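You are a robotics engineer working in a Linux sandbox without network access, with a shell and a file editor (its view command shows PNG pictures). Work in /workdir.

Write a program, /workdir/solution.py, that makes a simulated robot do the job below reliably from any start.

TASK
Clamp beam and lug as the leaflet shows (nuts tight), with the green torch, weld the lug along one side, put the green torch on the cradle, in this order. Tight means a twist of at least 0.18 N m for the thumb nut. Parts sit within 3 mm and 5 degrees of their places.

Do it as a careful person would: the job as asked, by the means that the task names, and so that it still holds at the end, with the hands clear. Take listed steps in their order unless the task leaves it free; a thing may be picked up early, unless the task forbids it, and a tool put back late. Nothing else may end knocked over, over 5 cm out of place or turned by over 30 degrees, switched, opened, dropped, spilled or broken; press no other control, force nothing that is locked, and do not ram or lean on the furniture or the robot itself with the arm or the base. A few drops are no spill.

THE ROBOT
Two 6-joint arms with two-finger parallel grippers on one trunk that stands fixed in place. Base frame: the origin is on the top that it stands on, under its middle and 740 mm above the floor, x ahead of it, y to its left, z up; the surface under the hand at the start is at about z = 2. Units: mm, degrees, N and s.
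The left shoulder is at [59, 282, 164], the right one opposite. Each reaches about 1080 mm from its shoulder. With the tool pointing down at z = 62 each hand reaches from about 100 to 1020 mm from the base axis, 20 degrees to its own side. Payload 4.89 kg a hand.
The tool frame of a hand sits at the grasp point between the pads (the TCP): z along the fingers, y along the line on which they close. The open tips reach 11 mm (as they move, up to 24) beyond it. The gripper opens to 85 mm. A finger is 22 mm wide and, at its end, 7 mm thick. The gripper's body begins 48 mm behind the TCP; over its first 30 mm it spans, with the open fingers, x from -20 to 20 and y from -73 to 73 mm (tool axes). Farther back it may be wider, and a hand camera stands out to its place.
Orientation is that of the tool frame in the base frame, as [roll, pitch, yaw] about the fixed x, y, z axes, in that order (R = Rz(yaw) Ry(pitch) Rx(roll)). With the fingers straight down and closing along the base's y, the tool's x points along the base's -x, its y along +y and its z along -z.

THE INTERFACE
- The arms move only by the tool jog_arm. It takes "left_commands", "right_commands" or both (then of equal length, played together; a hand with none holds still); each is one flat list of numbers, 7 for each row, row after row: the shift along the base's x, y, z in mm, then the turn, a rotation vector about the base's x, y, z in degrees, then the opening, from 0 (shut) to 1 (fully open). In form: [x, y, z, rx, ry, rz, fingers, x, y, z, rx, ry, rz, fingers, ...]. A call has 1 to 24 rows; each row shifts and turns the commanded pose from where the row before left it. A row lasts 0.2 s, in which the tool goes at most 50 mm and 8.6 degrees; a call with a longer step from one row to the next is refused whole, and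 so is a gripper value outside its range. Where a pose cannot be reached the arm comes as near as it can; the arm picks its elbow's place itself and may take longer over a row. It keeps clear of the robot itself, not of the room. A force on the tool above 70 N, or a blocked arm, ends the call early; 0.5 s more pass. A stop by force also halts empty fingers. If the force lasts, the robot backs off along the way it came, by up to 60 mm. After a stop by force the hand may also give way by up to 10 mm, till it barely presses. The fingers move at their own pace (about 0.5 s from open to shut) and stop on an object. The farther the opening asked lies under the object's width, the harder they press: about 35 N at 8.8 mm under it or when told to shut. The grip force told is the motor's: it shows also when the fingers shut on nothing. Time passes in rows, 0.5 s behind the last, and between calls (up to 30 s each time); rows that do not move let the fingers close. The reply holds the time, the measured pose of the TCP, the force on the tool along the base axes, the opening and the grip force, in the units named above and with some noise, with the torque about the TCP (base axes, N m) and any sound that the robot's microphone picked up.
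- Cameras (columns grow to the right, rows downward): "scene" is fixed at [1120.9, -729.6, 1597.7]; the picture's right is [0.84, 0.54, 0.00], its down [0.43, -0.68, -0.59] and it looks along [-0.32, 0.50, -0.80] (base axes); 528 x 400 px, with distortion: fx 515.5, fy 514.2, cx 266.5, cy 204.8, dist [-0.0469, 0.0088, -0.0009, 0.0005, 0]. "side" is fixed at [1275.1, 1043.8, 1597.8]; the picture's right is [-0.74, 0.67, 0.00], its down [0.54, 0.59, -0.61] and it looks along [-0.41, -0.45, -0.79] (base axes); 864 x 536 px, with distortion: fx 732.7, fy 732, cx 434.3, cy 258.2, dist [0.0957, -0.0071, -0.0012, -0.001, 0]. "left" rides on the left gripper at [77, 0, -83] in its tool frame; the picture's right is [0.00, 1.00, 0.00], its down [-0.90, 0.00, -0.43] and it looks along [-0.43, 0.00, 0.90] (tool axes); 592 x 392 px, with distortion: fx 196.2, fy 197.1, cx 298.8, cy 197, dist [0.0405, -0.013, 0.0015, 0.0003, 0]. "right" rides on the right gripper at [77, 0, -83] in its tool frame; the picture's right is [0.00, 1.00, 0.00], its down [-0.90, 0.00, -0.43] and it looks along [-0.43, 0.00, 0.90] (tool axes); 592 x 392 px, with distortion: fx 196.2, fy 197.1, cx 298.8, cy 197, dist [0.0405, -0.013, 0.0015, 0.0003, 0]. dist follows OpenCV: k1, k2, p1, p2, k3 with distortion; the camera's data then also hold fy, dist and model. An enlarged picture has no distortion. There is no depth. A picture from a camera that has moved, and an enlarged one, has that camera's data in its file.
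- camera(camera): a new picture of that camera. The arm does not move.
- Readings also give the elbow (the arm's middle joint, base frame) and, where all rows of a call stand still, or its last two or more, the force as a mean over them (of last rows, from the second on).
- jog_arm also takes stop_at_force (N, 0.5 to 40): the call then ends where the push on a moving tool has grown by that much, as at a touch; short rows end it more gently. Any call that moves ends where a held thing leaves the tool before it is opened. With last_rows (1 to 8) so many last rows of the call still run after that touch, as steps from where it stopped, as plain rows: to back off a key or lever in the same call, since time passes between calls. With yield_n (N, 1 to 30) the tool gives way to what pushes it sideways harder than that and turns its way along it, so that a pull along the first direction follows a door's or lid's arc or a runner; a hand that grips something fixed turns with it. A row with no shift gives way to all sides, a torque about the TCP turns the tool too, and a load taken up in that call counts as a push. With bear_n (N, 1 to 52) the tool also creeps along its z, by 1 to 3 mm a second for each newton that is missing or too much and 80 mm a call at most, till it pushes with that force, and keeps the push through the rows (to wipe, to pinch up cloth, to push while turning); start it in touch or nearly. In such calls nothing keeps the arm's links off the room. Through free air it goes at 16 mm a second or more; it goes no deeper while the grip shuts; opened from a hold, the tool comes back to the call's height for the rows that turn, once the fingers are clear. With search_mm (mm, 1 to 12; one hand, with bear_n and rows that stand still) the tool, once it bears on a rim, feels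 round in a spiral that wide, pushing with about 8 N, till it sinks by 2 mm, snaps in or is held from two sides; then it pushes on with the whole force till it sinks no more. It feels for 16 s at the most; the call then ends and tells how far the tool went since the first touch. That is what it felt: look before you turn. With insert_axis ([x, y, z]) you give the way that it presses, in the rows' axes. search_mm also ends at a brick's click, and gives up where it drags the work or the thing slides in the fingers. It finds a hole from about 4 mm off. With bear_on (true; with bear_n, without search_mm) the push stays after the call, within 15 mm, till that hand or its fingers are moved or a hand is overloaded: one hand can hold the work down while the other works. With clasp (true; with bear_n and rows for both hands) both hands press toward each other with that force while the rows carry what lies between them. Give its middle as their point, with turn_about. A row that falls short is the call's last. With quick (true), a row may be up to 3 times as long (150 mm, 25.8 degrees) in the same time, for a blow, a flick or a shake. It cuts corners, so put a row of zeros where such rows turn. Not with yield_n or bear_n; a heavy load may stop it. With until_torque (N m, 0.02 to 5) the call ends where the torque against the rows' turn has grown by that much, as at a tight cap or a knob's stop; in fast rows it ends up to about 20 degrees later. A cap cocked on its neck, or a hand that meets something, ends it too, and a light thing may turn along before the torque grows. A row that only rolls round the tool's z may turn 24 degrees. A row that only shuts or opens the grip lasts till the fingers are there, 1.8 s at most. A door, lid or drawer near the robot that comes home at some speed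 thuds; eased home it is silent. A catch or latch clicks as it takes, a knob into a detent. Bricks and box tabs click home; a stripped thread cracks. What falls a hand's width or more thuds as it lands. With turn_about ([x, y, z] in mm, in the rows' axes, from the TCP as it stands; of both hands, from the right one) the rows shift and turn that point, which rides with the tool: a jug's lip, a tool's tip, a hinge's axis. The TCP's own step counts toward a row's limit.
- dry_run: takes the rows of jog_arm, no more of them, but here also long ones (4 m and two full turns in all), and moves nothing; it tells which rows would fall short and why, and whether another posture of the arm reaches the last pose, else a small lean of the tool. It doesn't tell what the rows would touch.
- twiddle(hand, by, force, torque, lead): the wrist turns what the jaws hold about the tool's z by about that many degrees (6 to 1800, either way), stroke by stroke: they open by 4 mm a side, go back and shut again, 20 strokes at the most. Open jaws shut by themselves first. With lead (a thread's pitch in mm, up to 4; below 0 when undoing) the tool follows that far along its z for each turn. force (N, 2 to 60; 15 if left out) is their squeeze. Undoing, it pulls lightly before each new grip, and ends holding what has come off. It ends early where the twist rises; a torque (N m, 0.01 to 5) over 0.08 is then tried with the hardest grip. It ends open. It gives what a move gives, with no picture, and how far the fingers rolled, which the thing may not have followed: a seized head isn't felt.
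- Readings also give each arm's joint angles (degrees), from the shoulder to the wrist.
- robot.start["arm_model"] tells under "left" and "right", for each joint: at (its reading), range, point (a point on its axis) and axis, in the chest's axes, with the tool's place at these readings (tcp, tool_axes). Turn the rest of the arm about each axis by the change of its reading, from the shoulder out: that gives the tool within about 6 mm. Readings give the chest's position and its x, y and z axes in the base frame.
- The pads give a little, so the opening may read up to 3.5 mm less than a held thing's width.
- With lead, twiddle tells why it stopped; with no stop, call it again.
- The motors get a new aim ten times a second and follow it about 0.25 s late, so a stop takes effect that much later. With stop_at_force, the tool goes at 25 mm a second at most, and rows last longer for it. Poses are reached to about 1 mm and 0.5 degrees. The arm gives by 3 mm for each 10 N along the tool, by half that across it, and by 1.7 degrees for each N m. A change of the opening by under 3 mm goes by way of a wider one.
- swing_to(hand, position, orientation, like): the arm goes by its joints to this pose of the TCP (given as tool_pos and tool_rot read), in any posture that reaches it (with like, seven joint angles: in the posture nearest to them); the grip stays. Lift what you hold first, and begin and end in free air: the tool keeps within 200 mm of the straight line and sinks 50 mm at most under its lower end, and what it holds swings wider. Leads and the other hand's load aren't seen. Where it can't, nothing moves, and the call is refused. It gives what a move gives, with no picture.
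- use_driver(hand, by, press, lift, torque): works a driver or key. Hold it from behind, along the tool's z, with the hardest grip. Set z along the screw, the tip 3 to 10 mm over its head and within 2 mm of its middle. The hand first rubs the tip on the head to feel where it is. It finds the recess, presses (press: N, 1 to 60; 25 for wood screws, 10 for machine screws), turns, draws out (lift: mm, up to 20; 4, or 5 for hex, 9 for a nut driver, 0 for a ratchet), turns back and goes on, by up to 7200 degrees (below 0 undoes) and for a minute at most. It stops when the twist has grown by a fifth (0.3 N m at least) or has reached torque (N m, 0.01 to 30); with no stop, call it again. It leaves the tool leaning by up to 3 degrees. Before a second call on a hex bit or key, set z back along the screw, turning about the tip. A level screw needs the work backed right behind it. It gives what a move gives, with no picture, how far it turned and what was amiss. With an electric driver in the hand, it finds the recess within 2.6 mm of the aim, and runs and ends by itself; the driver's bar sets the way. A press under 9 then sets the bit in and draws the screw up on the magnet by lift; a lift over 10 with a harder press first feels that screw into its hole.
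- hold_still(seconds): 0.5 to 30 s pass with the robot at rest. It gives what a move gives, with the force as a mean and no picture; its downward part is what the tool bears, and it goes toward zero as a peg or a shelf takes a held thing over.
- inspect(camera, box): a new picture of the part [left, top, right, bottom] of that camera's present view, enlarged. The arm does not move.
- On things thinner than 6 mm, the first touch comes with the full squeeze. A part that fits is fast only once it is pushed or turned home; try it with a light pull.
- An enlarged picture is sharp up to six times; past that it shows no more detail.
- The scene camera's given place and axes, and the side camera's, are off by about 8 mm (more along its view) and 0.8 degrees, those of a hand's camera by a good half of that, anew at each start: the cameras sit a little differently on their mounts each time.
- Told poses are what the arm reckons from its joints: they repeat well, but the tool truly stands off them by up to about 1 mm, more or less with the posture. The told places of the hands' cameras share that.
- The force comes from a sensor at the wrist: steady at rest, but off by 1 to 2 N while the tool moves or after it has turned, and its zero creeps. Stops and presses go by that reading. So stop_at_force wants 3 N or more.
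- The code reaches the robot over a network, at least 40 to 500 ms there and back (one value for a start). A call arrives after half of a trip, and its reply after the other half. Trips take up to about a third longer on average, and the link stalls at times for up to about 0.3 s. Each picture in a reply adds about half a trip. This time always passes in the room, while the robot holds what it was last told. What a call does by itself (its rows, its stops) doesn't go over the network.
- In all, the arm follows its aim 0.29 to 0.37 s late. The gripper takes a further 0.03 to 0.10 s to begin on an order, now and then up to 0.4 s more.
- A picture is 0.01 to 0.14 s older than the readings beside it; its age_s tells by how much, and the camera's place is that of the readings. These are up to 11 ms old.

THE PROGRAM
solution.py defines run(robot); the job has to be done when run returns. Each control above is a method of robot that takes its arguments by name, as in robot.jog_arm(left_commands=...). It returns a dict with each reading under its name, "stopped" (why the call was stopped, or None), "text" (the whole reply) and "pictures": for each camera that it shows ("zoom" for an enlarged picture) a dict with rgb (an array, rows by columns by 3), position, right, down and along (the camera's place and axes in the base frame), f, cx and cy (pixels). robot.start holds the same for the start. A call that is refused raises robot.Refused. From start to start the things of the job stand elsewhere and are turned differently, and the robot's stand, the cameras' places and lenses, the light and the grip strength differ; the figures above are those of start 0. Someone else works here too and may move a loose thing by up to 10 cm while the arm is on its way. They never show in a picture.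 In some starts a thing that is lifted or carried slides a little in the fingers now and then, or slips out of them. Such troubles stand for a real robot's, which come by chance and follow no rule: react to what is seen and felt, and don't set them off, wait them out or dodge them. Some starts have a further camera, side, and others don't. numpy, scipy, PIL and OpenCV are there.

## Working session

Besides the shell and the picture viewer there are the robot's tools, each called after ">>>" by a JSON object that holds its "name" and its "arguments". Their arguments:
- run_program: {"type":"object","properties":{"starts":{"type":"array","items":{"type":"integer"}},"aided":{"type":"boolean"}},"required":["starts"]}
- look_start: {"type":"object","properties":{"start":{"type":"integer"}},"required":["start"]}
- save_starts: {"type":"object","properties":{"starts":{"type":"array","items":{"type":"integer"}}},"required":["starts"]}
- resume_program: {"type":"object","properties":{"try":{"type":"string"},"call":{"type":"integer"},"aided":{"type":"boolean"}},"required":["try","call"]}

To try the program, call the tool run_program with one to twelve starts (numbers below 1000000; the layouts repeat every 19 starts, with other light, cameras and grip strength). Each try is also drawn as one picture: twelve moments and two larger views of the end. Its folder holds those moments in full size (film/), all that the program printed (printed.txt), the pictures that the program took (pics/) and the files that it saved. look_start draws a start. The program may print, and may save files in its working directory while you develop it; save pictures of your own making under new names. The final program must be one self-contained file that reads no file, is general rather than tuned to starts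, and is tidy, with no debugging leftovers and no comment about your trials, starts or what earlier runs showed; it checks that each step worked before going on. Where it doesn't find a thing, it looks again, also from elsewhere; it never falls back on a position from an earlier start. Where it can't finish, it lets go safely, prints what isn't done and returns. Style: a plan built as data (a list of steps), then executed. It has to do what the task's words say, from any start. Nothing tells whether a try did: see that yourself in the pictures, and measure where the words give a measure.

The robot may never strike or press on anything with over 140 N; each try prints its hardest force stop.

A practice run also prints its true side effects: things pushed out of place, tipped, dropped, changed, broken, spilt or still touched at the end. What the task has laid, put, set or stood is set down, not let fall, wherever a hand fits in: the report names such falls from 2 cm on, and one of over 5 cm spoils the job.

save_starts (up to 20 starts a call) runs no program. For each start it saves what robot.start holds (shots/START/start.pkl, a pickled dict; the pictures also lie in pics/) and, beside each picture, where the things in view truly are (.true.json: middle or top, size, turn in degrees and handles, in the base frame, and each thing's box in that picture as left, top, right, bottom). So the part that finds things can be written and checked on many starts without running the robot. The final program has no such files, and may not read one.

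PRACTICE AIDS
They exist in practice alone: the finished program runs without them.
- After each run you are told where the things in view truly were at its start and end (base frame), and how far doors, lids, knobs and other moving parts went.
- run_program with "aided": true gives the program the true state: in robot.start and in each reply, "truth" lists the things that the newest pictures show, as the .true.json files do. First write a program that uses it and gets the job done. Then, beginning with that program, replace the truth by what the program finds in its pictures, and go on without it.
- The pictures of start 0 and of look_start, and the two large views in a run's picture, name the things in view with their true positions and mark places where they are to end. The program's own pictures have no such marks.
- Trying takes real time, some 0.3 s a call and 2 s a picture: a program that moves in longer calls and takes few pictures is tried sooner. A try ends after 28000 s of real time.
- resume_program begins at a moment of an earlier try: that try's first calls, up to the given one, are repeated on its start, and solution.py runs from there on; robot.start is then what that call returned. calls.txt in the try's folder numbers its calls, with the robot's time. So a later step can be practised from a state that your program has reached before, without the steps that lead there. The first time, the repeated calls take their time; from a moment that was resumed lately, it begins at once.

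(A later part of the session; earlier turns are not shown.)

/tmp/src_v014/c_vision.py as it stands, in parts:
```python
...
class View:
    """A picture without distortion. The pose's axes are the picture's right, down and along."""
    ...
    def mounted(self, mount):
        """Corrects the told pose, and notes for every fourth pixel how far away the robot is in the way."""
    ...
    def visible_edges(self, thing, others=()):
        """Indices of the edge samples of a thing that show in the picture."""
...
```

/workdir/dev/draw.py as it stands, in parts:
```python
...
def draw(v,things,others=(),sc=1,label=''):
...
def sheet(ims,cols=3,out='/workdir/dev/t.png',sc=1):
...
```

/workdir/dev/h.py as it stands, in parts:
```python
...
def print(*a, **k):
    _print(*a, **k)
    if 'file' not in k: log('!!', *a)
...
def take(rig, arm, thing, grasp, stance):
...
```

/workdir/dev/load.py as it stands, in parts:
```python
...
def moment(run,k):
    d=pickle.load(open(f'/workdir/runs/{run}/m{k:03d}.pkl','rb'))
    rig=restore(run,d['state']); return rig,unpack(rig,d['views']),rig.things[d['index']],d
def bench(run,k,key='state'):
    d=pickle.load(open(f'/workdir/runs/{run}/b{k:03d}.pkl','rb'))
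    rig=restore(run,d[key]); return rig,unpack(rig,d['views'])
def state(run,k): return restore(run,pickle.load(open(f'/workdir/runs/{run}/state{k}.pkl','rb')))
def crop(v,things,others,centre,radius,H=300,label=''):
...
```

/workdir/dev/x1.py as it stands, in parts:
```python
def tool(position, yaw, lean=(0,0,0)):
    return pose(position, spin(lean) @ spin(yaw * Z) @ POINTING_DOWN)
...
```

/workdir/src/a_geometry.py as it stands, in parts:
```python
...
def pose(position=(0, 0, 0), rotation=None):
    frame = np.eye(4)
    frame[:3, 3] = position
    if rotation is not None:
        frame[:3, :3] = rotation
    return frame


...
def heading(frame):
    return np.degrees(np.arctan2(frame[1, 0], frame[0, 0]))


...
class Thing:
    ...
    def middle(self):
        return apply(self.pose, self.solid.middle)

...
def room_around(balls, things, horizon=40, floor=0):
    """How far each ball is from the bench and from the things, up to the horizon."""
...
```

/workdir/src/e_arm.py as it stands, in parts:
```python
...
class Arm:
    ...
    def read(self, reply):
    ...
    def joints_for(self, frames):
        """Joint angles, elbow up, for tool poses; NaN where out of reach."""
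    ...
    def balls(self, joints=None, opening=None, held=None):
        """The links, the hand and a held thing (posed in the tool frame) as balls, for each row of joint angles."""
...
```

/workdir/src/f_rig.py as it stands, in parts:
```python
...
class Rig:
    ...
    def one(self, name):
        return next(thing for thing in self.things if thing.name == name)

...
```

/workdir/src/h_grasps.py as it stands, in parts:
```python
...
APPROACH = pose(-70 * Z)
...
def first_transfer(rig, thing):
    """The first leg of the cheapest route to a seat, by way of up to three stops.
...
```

```bash
cd /workdir && n=$(grep -n 'not where it was put' runs/015_start62/log.txt | cut -d: -f1); sed -n "$((n-20)),$((n+1))p" runs/015_start62/log.txt | sed -E 's/(left|right) joints allow[^]]*\]//g' | cut -c1-175; echo; n=$(grep -n 'fingers missed' runs/015_start59/log.txt | tail -n 1 | cut -d: -f1); sed -n "$((n-4)),$((n+2))p" runs/015_start59/log.txt | cut -c1-175; echo;  n=$(grep -n 'lug slipped' runs/015_start59/log.txt | tail -n 1 | cut -d: -f1); sed -n "$((n-3)),$((n+3))p" runs/015_start59/log.txt | cut -c1-205; echo; grep -B2 -m1 '!!.*blocked' runs/015_start36/log.txt | cut -c1-335; grep -B3 '!!.*no clear' runs/015_start62/log.txt | cut -c1-175
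```

```text
 M71 lug True [389.6 510.1   8.4] h90.1 t0.1 moved [0.02 0.02 0.07] [ 0.21 -0.09  0.13] sc 0.78/159 le 0.82/122 si 0.83/162
  548 996.6s take/move l [390.5 510.4 155.8] e[0.7 0.4 0.3] F[2.1 -0.6 0.3] T[0.08 0.18 -0.05] o23.6 g0.0
  549 1001.4s take/feel_to l [389.8 510.2 85.8] e[0.1 0.2 0.3] F[0.1 0.1 -0.1] T[-0.02 0.01 0.01] o23.6 g0.1
  550 1002.5s take/set_fingers l [389.9 510.3 85.8] e[0.2 0.2 0.2] F[0.5 -0.3 -0.6] T[0.08 -0.05 0.01] o6.0 g42.0
  551 1005.5s take/move l [390.3 510.5 140.4] e[0.4 0.2 -0.4] F[-0.3 -0.3 -2.7] T[0.03 -0.04 0.0] o6.0 g41.9
  552 1006.6s measure/measure l [390.3 510.5 140.3] e[0.0 0.0 0.0] F[0.0 -0.1 -2.9] T[0.01 -0.01 0.0] o6.0 g42.3
 M72 lug True [390.3 510.2  62.8] h89.9 t0.3 moved [ 0.15 -0.33 -0.47] [-0.23  0.11 -0.17] sc 0.76/135 le 0.80/85 si 0.81/131
  556 1012.8s lower/travel l [452.5 419.4 295.5] e[-0.3 0.2 -0.1] F[-0.8 0.3 -3.6] T[-0.06 0.02 0.0] o6.0 g41.9
  557 1018.0s lower/travel l [490.5 249.2 290.0] e[-0.3 -1.0 -0.5] F[-1.1 1.1 -4.4] T[-0.15 0.1 0.05] o6.0 g41.9
  558 1019.1s measure/measure l [490.6 249.5 290.4] e[0.0 0.0 0.0] F[-1.1 0.8 -4.1] T[-0.12 0.1 0.04] o6.0 g42.1
 M73 lug True [490.5 248.7 213. ] h-89.8 t0.7 moved [ 0.24 -0.32  0.48] [-0.56  0.1   0.15] sc 0.82/137 ri 0.89/124 le 0.73/86 si 0.84/135
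  563 1022.2s line_up/move l [491.0 249.7 265.5] e[0.5 -0.3 0.1] F[-1.4 0.5 -3.7] T[-0.07 0.05 0.05] o6.0 g41.7
  564 1023.3s measure/measure l [491.0 249.7 265.6] e[0.0 0.0 0.0] F[-1.1 0.1 -3.4] T[-0.02 0.1 0.05] o6.0 g42.0
 M74 lug True [491.2 249.3 188.4] h-89.6 t0.2 moved [ 0.18 -0.33  0.32] [ 0.17 -0.17  0.24] sc 0.80/139 ri 0.88/141 le 0.77/85 si 0.84/134
  569 1026.1s lower/move l [490.6 250.7 262.1] e[0.0 0.1 -0.1] F[-0.6 0.5 -3.8] T[-0.07 0.16 0.05] o6.0 g41.9
  570 1030.9s lower/feel_to l [491.1 250.3 234.9] e[0.5 -0.3 0.5] F[-0.2 -0.1 -1.9] T[0.03 -0.08 -0.02] o6.0 g42.5
  571 1035.7s lower/feel_to l [491.1 250.5 210.1] e[0.4 -0.0 3.3] F[-0.5 0.5 2.7] T[-0.04 0.02 -0.01] o6.0 g42.0
  572 1037.3s let_go/set_fingers l [490.9 250.5 209.5] e[0.2 -0.0 2.2] F[0.2 -0.5 -2.0] T[0.06 0.02 0.01] o24.8 g0.1
  573 1039.9s let_go/withdraw l [490.3 250.6 280.4] e[-0.8 0.1 0.3] F[0.7 -0.1 -2.4] T[0.02 0.09 -0.01] o24.8 g0.1
 M75 lug False [491.3 249.9 132.9] h-90.1 t0.2 moved [0. 0. 0.] [0. 0. 0.] sc 0.08/138 ri 0.09/136 le 0.36/84 si 0.11/150
!! set the lug into the forks: the lug is not where it was put
  579 1046.8s park/travel l [318.3 276.8 447.8] e[-0.4 0.0 -0.4] F[1.5 -1.0 -2.0] T[0.14 0.1 -0.01] o24.8 g0.1

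 M56 nut True [698.4 376.1  17.6] h-93.7 t180.0 moved [-1.03 -2.09  0.64] [ 0.  0. -0.] ri 0.56/83 le 0.77/98 si 0.26/9
  445 783.2s take/move l [694.2 314.3 77.3] e[-0.2 0.2 0.5] F[0.3 -0.7 0.2] T[0.16 -0.05 0.08] o47.6 g0.0
  446 787.9s take/feel_to l [697.2 362.7 26.8] e[-0.3 -0.8 -0.5] F[0.0 -0.4 0.3] T[0.0 -0.01 0.01] o47.3 g0.0
  447 789.3s take/set_fingers l [697.3 362.4 27.3] e[-0.2 -1.0 0.1] F[0.2 -1.0 1.2] T[0.04 -0.02 0.0] o0.0 g35.4
!! screw the second nut tight: the fingers missed the nut
  448 790.4s free_hands/set_fingers l [697.4 362.4 26.3] e[-0.1 -0.9 -0.9] F[0.2 -0.1 -0.2] T[0.03 0.02 0.03] o12.1 g0.0
  449 793.0s free_hands/withdraw l [694.3 313.6 76.9] e[0.1 -0.7 -0.4] F[0.0 0.4 -0.6] T[0.02 0.01 -0.01] o12.1 g0.1

  621 1155.2s take/feel_to l [388.5 407.6 84.0] e[-0.3 -0.1 -0.6] F[0.1 0.0 -0.2] T[0.02 0.02 0.01] o24.5 g0.0
  622 1156.3s take/set_fingers l [388.7 407.6 84.2] e[-0.0 -0.0 -0.3] F[0.2 0.4 0.2] T[-0.04 0.01 -0.02] o6.0 g43.1
  623 1159.3s take/move l [388.8 408.0 139.5] e[0.1 0.4 0.3] F[0.0 0.4 -0.3] T[-0.04 0.0 -0.01] o0.0 g31.1
!! set the lug into the forks: the lug slipped out of the fingers
  624 1161.0s park/travel l [388.8 408.1 139.4] e[70.1 131.2 -309.2] F[0.3 0.2 0.1] T[-0.03 0.05 0.0] o0.0 g31.2 stopped in row 1 (left hand): the held thing left the tool; the commanded pose is now the me
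!! set the lug into the forks: the left arm did not arrive (stopped in row 1 (left hand): the held thing left the tool; the commanded pose is now the measured one)
  625 1165.8s park/travel l [318.0 277.2 449.0] e[-0.7 0.3 0.4] F[0.2 1.9 -0.8] T[-0.37 0.12 -0.08] o0.0 g30.6

  477 644.2s take/travel l [442.9 463.9 449.6] e[0.4 -0.3 0.7] F[-1.2 -1.9 2.0] T[0.34 -0.17 0.02] o46.7 g0.1
  478 647.8s take/travel l [459.3 543.3 109.5] e[5.4 5.7 14.6] F[-1.6 -2.1 2.5] T[0.4 -0.16 0.05] o46.7 g0.0 the left forearm leant on something, up to 24 N stops so far: 1 stopped in row 14 (left hand): the arm was blocked (upper arm on something outside); the commanded pose is now the measured one
!! screw the first nut tight: the left arm did not arrive (stopped in row 14 (left hand): the arm was blocked (upper arm on something outside); the commanded pose is now the measured one)
 B14 leaflet 0.67/1360 card 0.85/889 beam 0.83/1944 shoe 0.71/2034 shoe 0.68/2096 strap 0.70/1904 strap 0.69/1814 nut 0.91/301 nut 0.87/300 lug 0.59/640 torch 0.65/1735
 PLAN shoe [490. 250.  72.] right w30  to [490.5 350.1  42. ] h-90.0 t0.0 cost 2.5 (1.2 1.2) lean 45 45 0s
  122 186.7s take/set_fingers r [319.4 -276.2 448.1] e[0.6 0.7 -0.1] F[-1.4 3.1 0.8] T[-0.48 -0.18 0.0] o48.4 g0.1
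!! stand the second shoe in its ringed holes: no clear way for the right arm
```

```bash
cd /workdir && cat > /tmp/t1.py <<'E'
exec(open('/workdir/dev/load.py').read())
rig,views,t,d=moment('015_start62',75)
ims=[v.rgb[...,::-1] for v in views]
rig,views,t,d=moment('015_start59',56); t.pose=d['after']
for v,p in zip(views,d['poses']):
    v.pose=p; ims.append(crop(v,[t],rig.things,t.middle,30,392))
sheet(ims[:6],3,sc=0.85)
E
python /tmp/t1.py
```

```text
(no output)
```

View /workdir/dev/t.png

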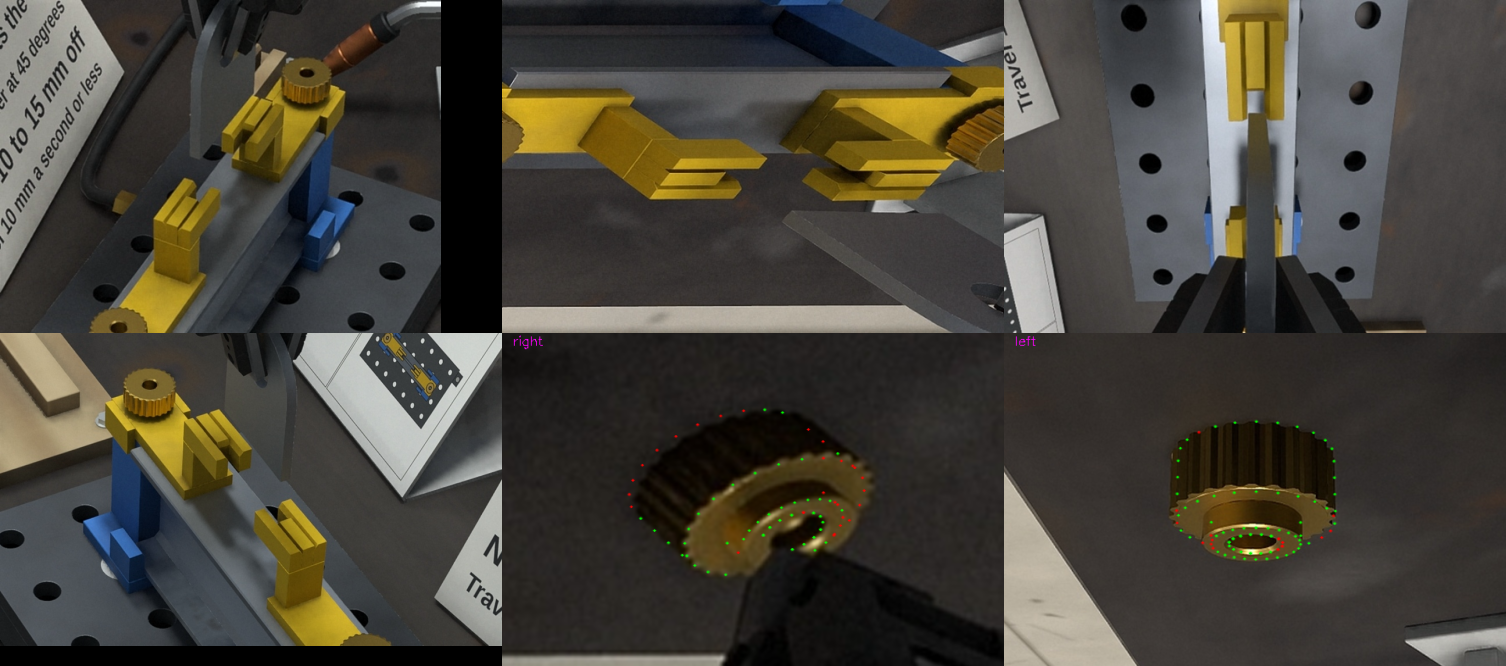

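```bash
cd /workdir && grep -n 'leant\|blocked' runs/015_start36/log.txt | grep -v '!!' | cut -c1-200; cat > /tmp/t1.py <<'E'
exec(open('/workdir/dev/load.py').read())
rig=state('015_start36',12); w=rig.one('welder'); print(w.pose[:3,3],heading(w.pose))
for r in ('014_start55','015_start74','014_start45','014_start49','014_start4','014_start46','014_start48'):
    x=state(r,1).one('welder'); print(r,x.pose[:3,3],heading(x.pose))
nut=min([t for t in rig.things if t.name=='nut'],key=lambda t:t.middle[0]); a=rig.arms['left']
rig.one('card').pose=rig.homes['card']
m=first_transfer(rig,nut); tool=m.take.place.pose@m.grasp.pose
j=a.joints_for([tool,tool@APPROACH]); print(j,(tool@APPROACH)[:3,3])
b=a.balls(j,46)[1,:35]; r=room_around(b,[w],200,-1e9); print(np.column_stack([b,r]).round()[np.argsort(r)[:6]],np.argsort(r)[:6])
rig0,views=bench('015_start36',1,'end')
ims=[draw(v,[w]) for v in views if len(v.visible_edges(w))>40]
st=rig.robot.start
for c in ('scene','side'):
    if c in st['pictures']:
        v=View(c,st['pictures'][c],[]).mounted(rig.mounts[c]); ims.append(crop(v,[w],[],w.middle,330,392))
sheet(ims,3,sc=0.85)
E
python /tmp/t1.py
```

```text
282:  478 647.8s take/travel l [459.3 543.3 109.5] e[5.4 5.7 14.6] F[-1.6 -2.1 2.5] T[0.4 -0.16 0.05] o46.7 g0.0 the left forearm leant on something, up to 24 N stops so far: 1 stopped in row 14 (left
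284:  479 651.3s park/travel l [446.3 463.4 449.6] e[-0.2 -0.2 0.0] F[-1.1 -1.1 2.4] T[0.24 -0.14 -0.01] o46.7 g0.1 the left forearm leant on something, up to 8 N stops so far: 1
290:  488 692.0s take/travel l [459.6 544.8 109.7] e[5.8 7.1 14.9] F[2.9 3.7 -0.6] T[-0.49 0.35 -0.18] o46.7 g0.2 the left forearm leant on something, up to 23 N stops so far: 2 stopped in row 22 (lef
292:  489 697.0s park/travel l [318.6 275.9 448.1] e[-0.1 -0.9 -0.4] F[1.3 1.1 0.0] T[-0.14 0.17 -0.03] o46.7 g0.0 the left forearm leant on something, up to 10 N stops so far: 2
298:  498 736.1s take/travel l [459.6 544.2 109.8] e[5.8 6.4 15.0] F[-1.6 -1.5 2.3] T[0.31 -0.19 0.04] o46.7 g0.1 the left forearm leant on something, up to 26 N stops so far: 3 stopped in row 14 (lef
302:  499 739.7s park/travel l [446.7 463.9 448.8] e[-0.1 -0.0 -0.8] F[-1.4 -0.9 1.7] T[0.19 -0.17 -0.01] o46.7 g0.1 the left forearm leant on something, up to 9 N stops so far: 3Traceback (most recent call last):
  File "/tmp/t1.py", line 2, in <module>
    rig=state('015_start36',12); w=rig.one('welder'); print(w.pose[:3,3],heading(w.pose))
                                   ~~~~~~~^^^^^^^^^^
  File "/workdir/src/f_rig.py", line 78, in one
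    return next(thing for thing in self.things if thing.name == name)
StopIteration
```

View /workdir/dev/t.png

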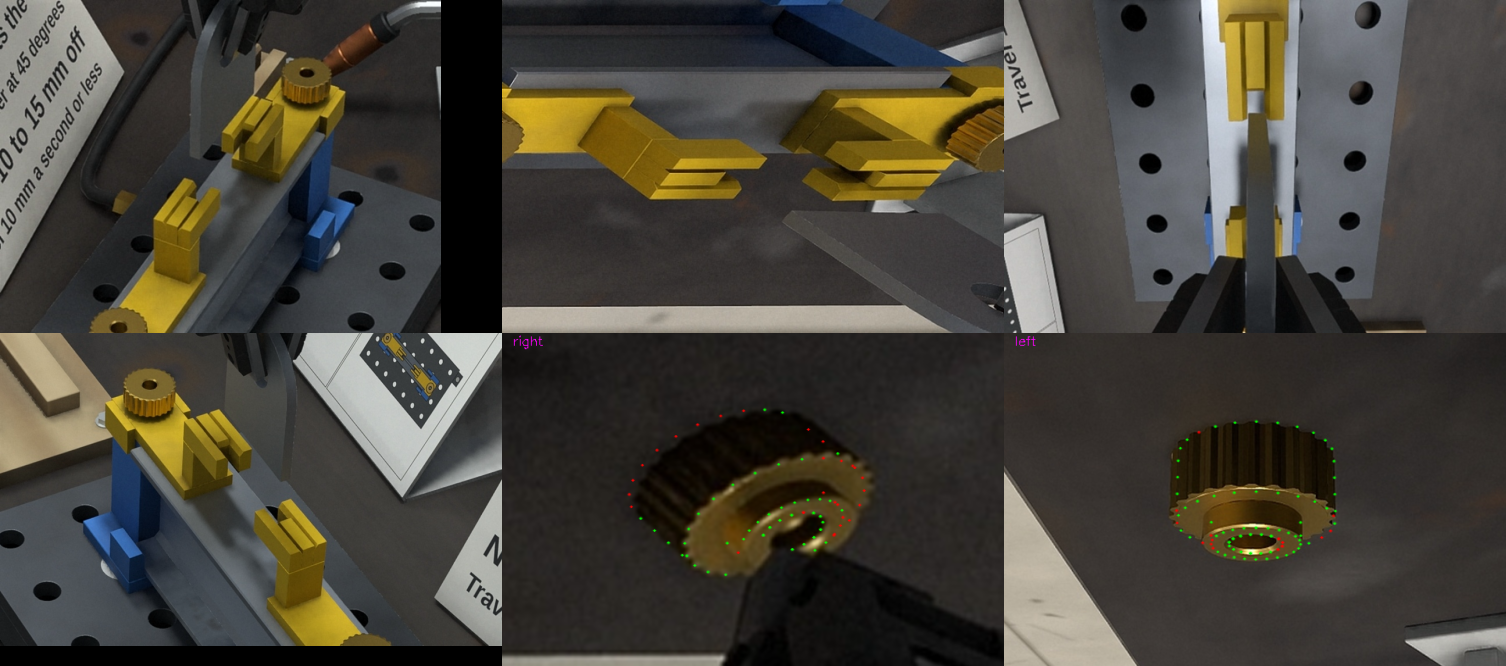

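```bash
cd /workdir && wc -l src/*.py dev/*.py && cat src/a_geometry.py src/b_models.py
```

```text
   216 src/a_geometry.py
    67 src/b_models.py
   209 src/c_vision.py
   245 src/d_search.py
   127 src/e_arm.py
   222 src/f_rig.py
   135 src/g_survey.py
   332 src/h_grasps.py
   194 src/i_handling.py
   137 src/j_weld.py
    74 src/k_plan.py
     8 dev/build.py
    23 dev/cal.py
    28 dev/draw.py
     3 dev/dv.py
    10 dev/ed.py
   140 dev/h.py
    21 dev/kin.py
    44 dev/lib0.py
    72 dev/load.py
     8 dev/m.py
    60 dev/mod1.py
    31 dev/mod2.py
    18 dev/mont.py
    35 dev/pfit.py
     8 dev/show.py
    41 dev/sim.py
    10 dev/sum.py
    11 dev/tile.py
    30 dev/x1.py
    26 dev/x2.py
  2585 total
import itertools
from dataclasses import dataclass, replace

import cv2
import numpy as np
from scipy import fft, ndimage
from scipy.spatial import ConvexHull
from scipy.spatial.transform import Rotation

# ---------------------------------------------------------------- poses (mm, degrees)

X, Y, Z = np.eye(3)


class Trouble(Exception):
    """A step did not work out."""


def unit(v):
    v = np.asarray(v, float)
    return v / np.maximum(np.linalg.norm(v, axis=-1, keepdims=True), 1e-12)


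def spin(rotvec):
    return Rotation.from_rotvec(np.asarray(rotvec, float), degrees=True).as_matrix()


def spin_of(matrix):
    return Rotation.from_matrix(matrix).as_rotvec(degrees=True)


def pose(position=(0, 0, 0), rotation=None):
    frame = np.eye(4)
    frame[:3, 3] = position
    if rotation is not None:
        frame[:3, :3] = rotation
    return frame


def inverse(frame):
    return pose(-frame[:3, :3].T @ frame[:3, 3], frame[:3, :3].T)


def apply(frame, points):
    return np.asarray(points, float) @ frame[:3, :3].T + frame[:3, 3]


def shifted(frame, shift):
    return pose(frame[:3, 3] + shift, frame[:3, :3])


def turn_by(yaw):
    return pose(rotation=spin(yaw * Z))


def gap(a, b):
    """Distance and angle between two poses."""
    return np.linalg.norm(a[:3, 3] - b[:3, 3]), np.linalg.norm(spin_of(a[:3, :3] @ b[:3, :3].T))


def blend(a, b, share):
    turn = spin(share * spin_of(b[:3, :3] @ a[:3, :3].T))
    return pose(a[:3, 3] + share * (b[:3, 3] - a[:3, 3]), turn @ a[:3, :3])


def angle_between(a, b):
    return np.degrees(np.arccos(np.clip(unit(a) @ unit(b), -1, 1)))


def heading(frame):
    return np.degrees(np.arctan2(frame[1, 0], frame[0, 0]))


def wrap(angle):
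    return (angle + 180) % 360 - 180


# ---------------------------------------------------------------- solids


def box(x0, x1, y0, y1, z0, z1):
    return np.array(list(itertools.product((x0, x1), (y0, y1), (z0, z1))), float)


def prism(x0, x1, section):
    return np.array([(x, y, z) for x in (x0, x1) for y, z in section], float)


def cord(points, radius):
    knots = [np.add(point, box(*[-radius, radius] * 3)) for point in points]
    return [np.vstack(pair) for pair in zip(knots, knots[1:])]


def both_sides(piece):
    return [piece, piece * [1, -1, 1]]


def circle(centre, radius, axis=Z, count=24):
    a = unit(np.cross(axis, Y if abs(axis[1]) < 0.9 else X))
    turn = (np.arange(count)[:, None] + 0.5) * 2 * np.pi / count
    return np.asarray(centre, float) + radius * (np.cos(turn) * a + np.sin(turn) * np.cross(axis, a))


def turned(origin, profile, axis=Z):
    """A round piece from (place along the axis, radius) pairs."""
    return np.vstack([circle(np.add(origin, at * axis), radius, axis) for at, radius in profile])


class Solid:
    """A union of convex pieces, with sample points along the edges that a camera can see.

    rims are further circles drawn on its faces, as (centre, radius, normal of the face).
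    """

    def __init__(self, pieces, rims=(), spacing=2.5):
        self.pieces, self.spacing = pieces, spacing
        self.corners = np.vstack(pieces)
        self.middle = (self.corners.min(0) + self.corners.max(0)) / 2
        self.radius = np.linalg.norm(self.corners - self.middle, axis=1).max()
        self.lows = np.array([piece.min(0) for piece in pieces])
        self.highs = np.array([piece.max(0) for piece in pieces])
        hulls = [ConvexHull(piece) for piece in pieces]
        planes = [h.equations[np.unique(h.equations.round(4) + 0.0, axis=0, return_index=True)[1]] for h in hulls]
        self.first_plane = np.cumsum([0] + [len(p) for p in planes[:-1]])
        self.planes = np.vstack(planes)
        samples = np.array([s for hull in hulls for s in self._edge_samples(hull, spacing)])
        samples = list(samples[self._is_crease(samples)])
        for centre, radius, normal in rims:
            for point in circle(centre, radius, normal, 16):
                samples.append([point, unit(np.cross(normal, point - centre)), normal, normal])
        self.points, self.tangents, self.face_a, self.face_b = np.array(samples, float).transpose(1, 0, 2)
        bend = np.sum(self.face_a * self.face_b, axis=1)
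        self.rounded = (bend > 0.9) & (bend < 0.99999)

    @staticmethod
    def _edge_samples(hull, spacing):
        for face, neighbours in enumerate(hull.neighbors):
            for k, other in enumerate(neighbours):
                normals = hull.equations[[face, other], :3]
                if other < face or normals[0] @ normals[1] > 0.9999:
                    continue
                a, b = hull.points[np.delete(hull.simplices[face], k)]
                count = max(1, int(round(np.linalg.norm(b - a) / spacing)))
                for share in (np.arange(count) + 0.5) / count:
                    yield [a + share * (b - a), unit(b - a), *normals]

    def _is_crease(self, samples):
        """False for edges that are buried in, or flush with, another piece."""
        points, tangents, normals = samples[:, 0], samples[:, 1], samples[:, 2]
        filled = 0
        for turn in (np.arange(16) + 0.25) * np.pi / 8:
            around = np.cos(turn) * normals + np.sin(turn) * np.cross(tangents, normals)
            filled = filled + (self.distance(points + 0.2 * around) < 0)
        rounded = np.sum(normals * samples[:, 3], axis=1) > 0.9
        return (filled < 15) & ((filled != 8) | rounded)

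    def distance(self, points):
        """How far the points are from the solid at the least; below zero inside it."""
        heights = np.maximum.reduceat(points @ self.planes[:, :3].T + self.planes[:, 3], self.first_plane, axis=1)
        beyond = np.maximum(self.lows - points[:, None], points[:, None] - self.highs)
        from_boxes = np.linalg.norm(np.maximum(beyond, 0), axis=2) + np.minimum(beyond.max(2), 0)
        return np.maximum(heights, from_boxes).min(1)

    def met_at(self, eye, points, grown):
        """At what share of the way from the eye to each point the solid begins; 1 where it is not in the way."""
        height = self.planes[:, :3] @ eye + self.planes[:, 3] - grown
        slope = (points - eye) @ self.planes[:, :3].T
        slope[np.abs(slope) < 1e-9] = 1e-9
        crossing = -height / slope
        enters = np.maximum.reduceat(np.where(slope < 0, crossing, 0), self.first_plane, axis=1)
        leaves = np.minimum.reduceat(np.where(slope > 0, crossing, 1), self.first_plane, axis=1)
        return np.where(np.maximum(enters, 0) < np.minimum(leaves, 1), enters, 1).min(1)

    def hides(self, eye, points, grown=-0.15):
        return self.met_at(eye, points, grown) < 1

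    def spread(self, count):
        """So many samples of the sharp edges: their points, tangents and the normals on either side."""
        sharp = np.flatnonzero(~self.rounded)
        index = sharp[np.linspace(0, len(sharp) - 1, count).astype(int)]
        return self.points[index], self.tangents[index], self.face_a[index], self.face_b[index]


def resting(solid, down):
    """The pose in which a solid lies on the origin, on that face of its hull which looks most nearly this way."""
    faces = ConvexHull(solid.corners).equations
    face = faces[np.argmax(faces[:, :3] @ down)]
    turn = Rotation.align_vectors([-Z], [face[:3]])[0].as_matrix()
    return pose(np.append(-(turn @ solid.middle)[:2], -face[3]), turn)


@dataclass(eq=False)
class Thing:
    name: str
    solid: Solid
    pose: np.ndarray

    @property
    def middle(self):
        return apply(self.pose, self.solid.middle)

    def at(self, frame):
        return Thing(self.name, self.solid, frame)


def room_around(balls, things, horizon=40, floor=0):
    """How far each ball is from the bench and from the things, up to the horizon."""
    flat = balls.reshape(-1, 4)
    room = np.minimum(flat[:, 2] - flat[:, 3] - floor, horizon)
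    for thing in things:
        local = apply(inverse(thing.pose), flat[:, :3])
        beyond = np.maximum(thing.solid.lows.min(0) - local, local - thing.solid.highs.max(0)).max(1)
        near = np.flatnonzero(beyond - flat[:, 3] < room)
        if len(near):
            room[near] = np.minimum(room[near], thing.solid.distance(local[near]) - flat[near, 3])
    return room.reshape(balls.shape[:-1])


# ---------------------------------------------------------------- the things of the job, each in its own frame

PLATE_TOP = 42
SHOE_FLOOR, POST_TOP, STUD_TOP, STUD_X, PIN_LENGTH = 10, 90, 105, -20, 11
STRAP_THICKNESS, FORK_TOP = 8, 48
NUT_HEIGHT, THREAD_PITCH = 17, 1.25
LUG_HALF_LENGTH, LUG_HALF_THICKNESS = 32, 3
NOZZLE_WAY = unit([1, 0, -1])
NOZZLE_END = 40 * X + 78 * NOZZLE_WAY
TORCH_IN_CRADLE = pose([64.5, 0, 85])
LUG_IN_HOLDER = pose([0, 0, 8])


def octagon(width, height, corner):
    return [(a * y, b * z) for a in (-1, 1) for b in (-1, 1)
            for y, z in ((width, height - corner), (width - corner, height))]


def sign(depth, width, height, lean):
    """A flat foot and a face that leans back from its front edge, in strips so that their boxes hug it."""
    levels = np.linspace(0, 1, int(height / 14))
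    face = [np.array([(depth / 2 - lean * share - back, side * width / 2, height * share)
                      for share in (low, high) for back in (0, 1) for side in (-1, 1)])
            for low, high in zip(levels, levels[1:])]
    return Solid([box(-depth / 2, depth / 2 - 0.5, -width / 2, width / 2, 0, 0.8), *face], spacing=8)


PLATE_HOLES = [(x, y, PLATE_TOP) for x in range(-150, 151, 50) for y in (-75, -25, 25, 75)]
PLATE = Solid([box(-175, 175, -100, 100, 0, PLATE_TOP)],
              [(hole, 8, Z) for hole in PLATE_HOLES]
              + [((x, y, PLATE_TOP + 0.2), 13.1, Z) for x in (-100, 100) for y in (-25, 25)], spacing=6)
FEET_AND_EARTH_LEAD = Solid(
    [box(175, 198, 58, 92, 0, 8), box(-198, -175, 58, 92, 0, 8), box(92.5, 107.5, 100, 122, 6, 23),
     *cord([(100, 122, 14), (103, 144, 12), (125, 160, 5), (190, 172, 5), (290, 178, 5), (470, 167, 5)], 4.5)], spacing=8)
SHOE = Solid([box(-35.8, 24, -34, 34, 0, SHOE_FLOOR),
              np.vstack([box(-35.8, -1, -15, 15, 9, POST_TOP - 2), box(-35.8, -3, -15, 15, 9, POST_TOP)]),
              *both_sides(prism(-0.6, 24, [(23.7, 9), (34, 9), (34, 30), (25.7, 30), (23.7, 28)])),
              *both_sides(turned(25 * Y, [(1, 7.8), (1.5 - PIN_LENGTH, 7.8), (-PIN_LENGTH, 6.3)])),
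              turned(STUD_X * X, [(POST_TOP - 1, 4), (STUD_TOP - 1, 4), (STUD_TOP, 3)])], spacing=3)
BEAM = Solid([box(-100, 100, -23, 23, 0, 5), box(-100, 100, -23, 23, 75, 80), box(-100, 100, -1.9, 1.9, 1, 79)],
             spacing=4)
STRAP = Solid([box(-16, 73, -15.5, 15.5, 0, STRAP_THICKNESS), *both_sides(box(-14, 14, 15.5, 20.5, -10, 8)),
               box(61, 73, -11, 11, 7, 35), box(61, 85, -3.6, 3.6, 34, FORK_TOP),
               *both_sides(prism(61, 98, [(3.5, 34), (11, 34), (11, FORK_TOP), (5.5, FORK_TOP), (3.5, 46)]))],
              [(STRAP_THICKNESS * Z, 4.45, Z), (0 * Z, 4.45, -Z)])
NUT = Solid([turned(0 * Z, [(4, 14.2), (NUT_HEIGHT, 14.2)]), turned(0 * Z, [(0, 8), (5, 8)])],
            [(NUT_HEIGHT * Z, 4.8, Z), (0 * Z, 4.8, -Z)] * 2, spacing=3)
LUG = Solid([np.vstack([box(-32, 32, -3, 3, 0, 1)] + [(32 * np.cos(a), y, 50 + 32 * np.sin(a))
                                                      for a in np.linspace(0, np.pi, 17) for y in (-3, 3)])],
            [((0, 3 * side, 53), 11.1, side * Y) for side in (-1, 1)])
HOLDER = Solid([box(-45, 45, -25, 25, 0, 8), *both_sides(box(-30, 30, 5.6, 16, 7, 26))])
BOARD = Solid([box(-110, 110, -90, 90, 0, 14), box(-87, -63, -50, 54, 1, 28), box(-22, 2, -50, 54, 1, 28)],
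              [((x, y, 14), 8.5, Z) for x in (40, 90) for y in (-45, 35)], spacing=5)
TORCH = Solid([np.vstack([prism(-120, -6, octagon(15.1, 16.1, 6)), prism(-126, 0, octagon(9.5, 10.1, 3.8))]),
               turned(0 * X, [(-1, 4.6), (30, 4.6)], X), turned(0 * X, [(-125, 12.1), (-161, 7.8)], X),
               turned(40 * X, [(18.7, 10.5), (28.4, 10.5)], NOZZLE_WAY),
               turned(40 * X, [(28, 9.8), (59, 9.8), (77.6, 7)], NOZZLE_WAY),
               box(-52.4, -22.4, -21.5, -14, -8, 8)], spacing=3)
CRADLE = Solid([box(-72.5, 72.5, -40, 40, 0, 4)]
               + [piece for x in (-59.5, 49.5) for piece in (
                   box(x, x + 10, -24, 24, 1, 69),
                   *both_sides(prism(x, x + 10, [(16, 68), (24, 68), (24, 87), (20.2, 87), (16, 79)])))], spacing=3)
LEAFLET = sign(193, 420, 265, 146)
CARD = sign(117, 270, 169, 93)
WELDER = Solid([box(-158, 158, -95, 95, 16, 278)], spacing=8)
```

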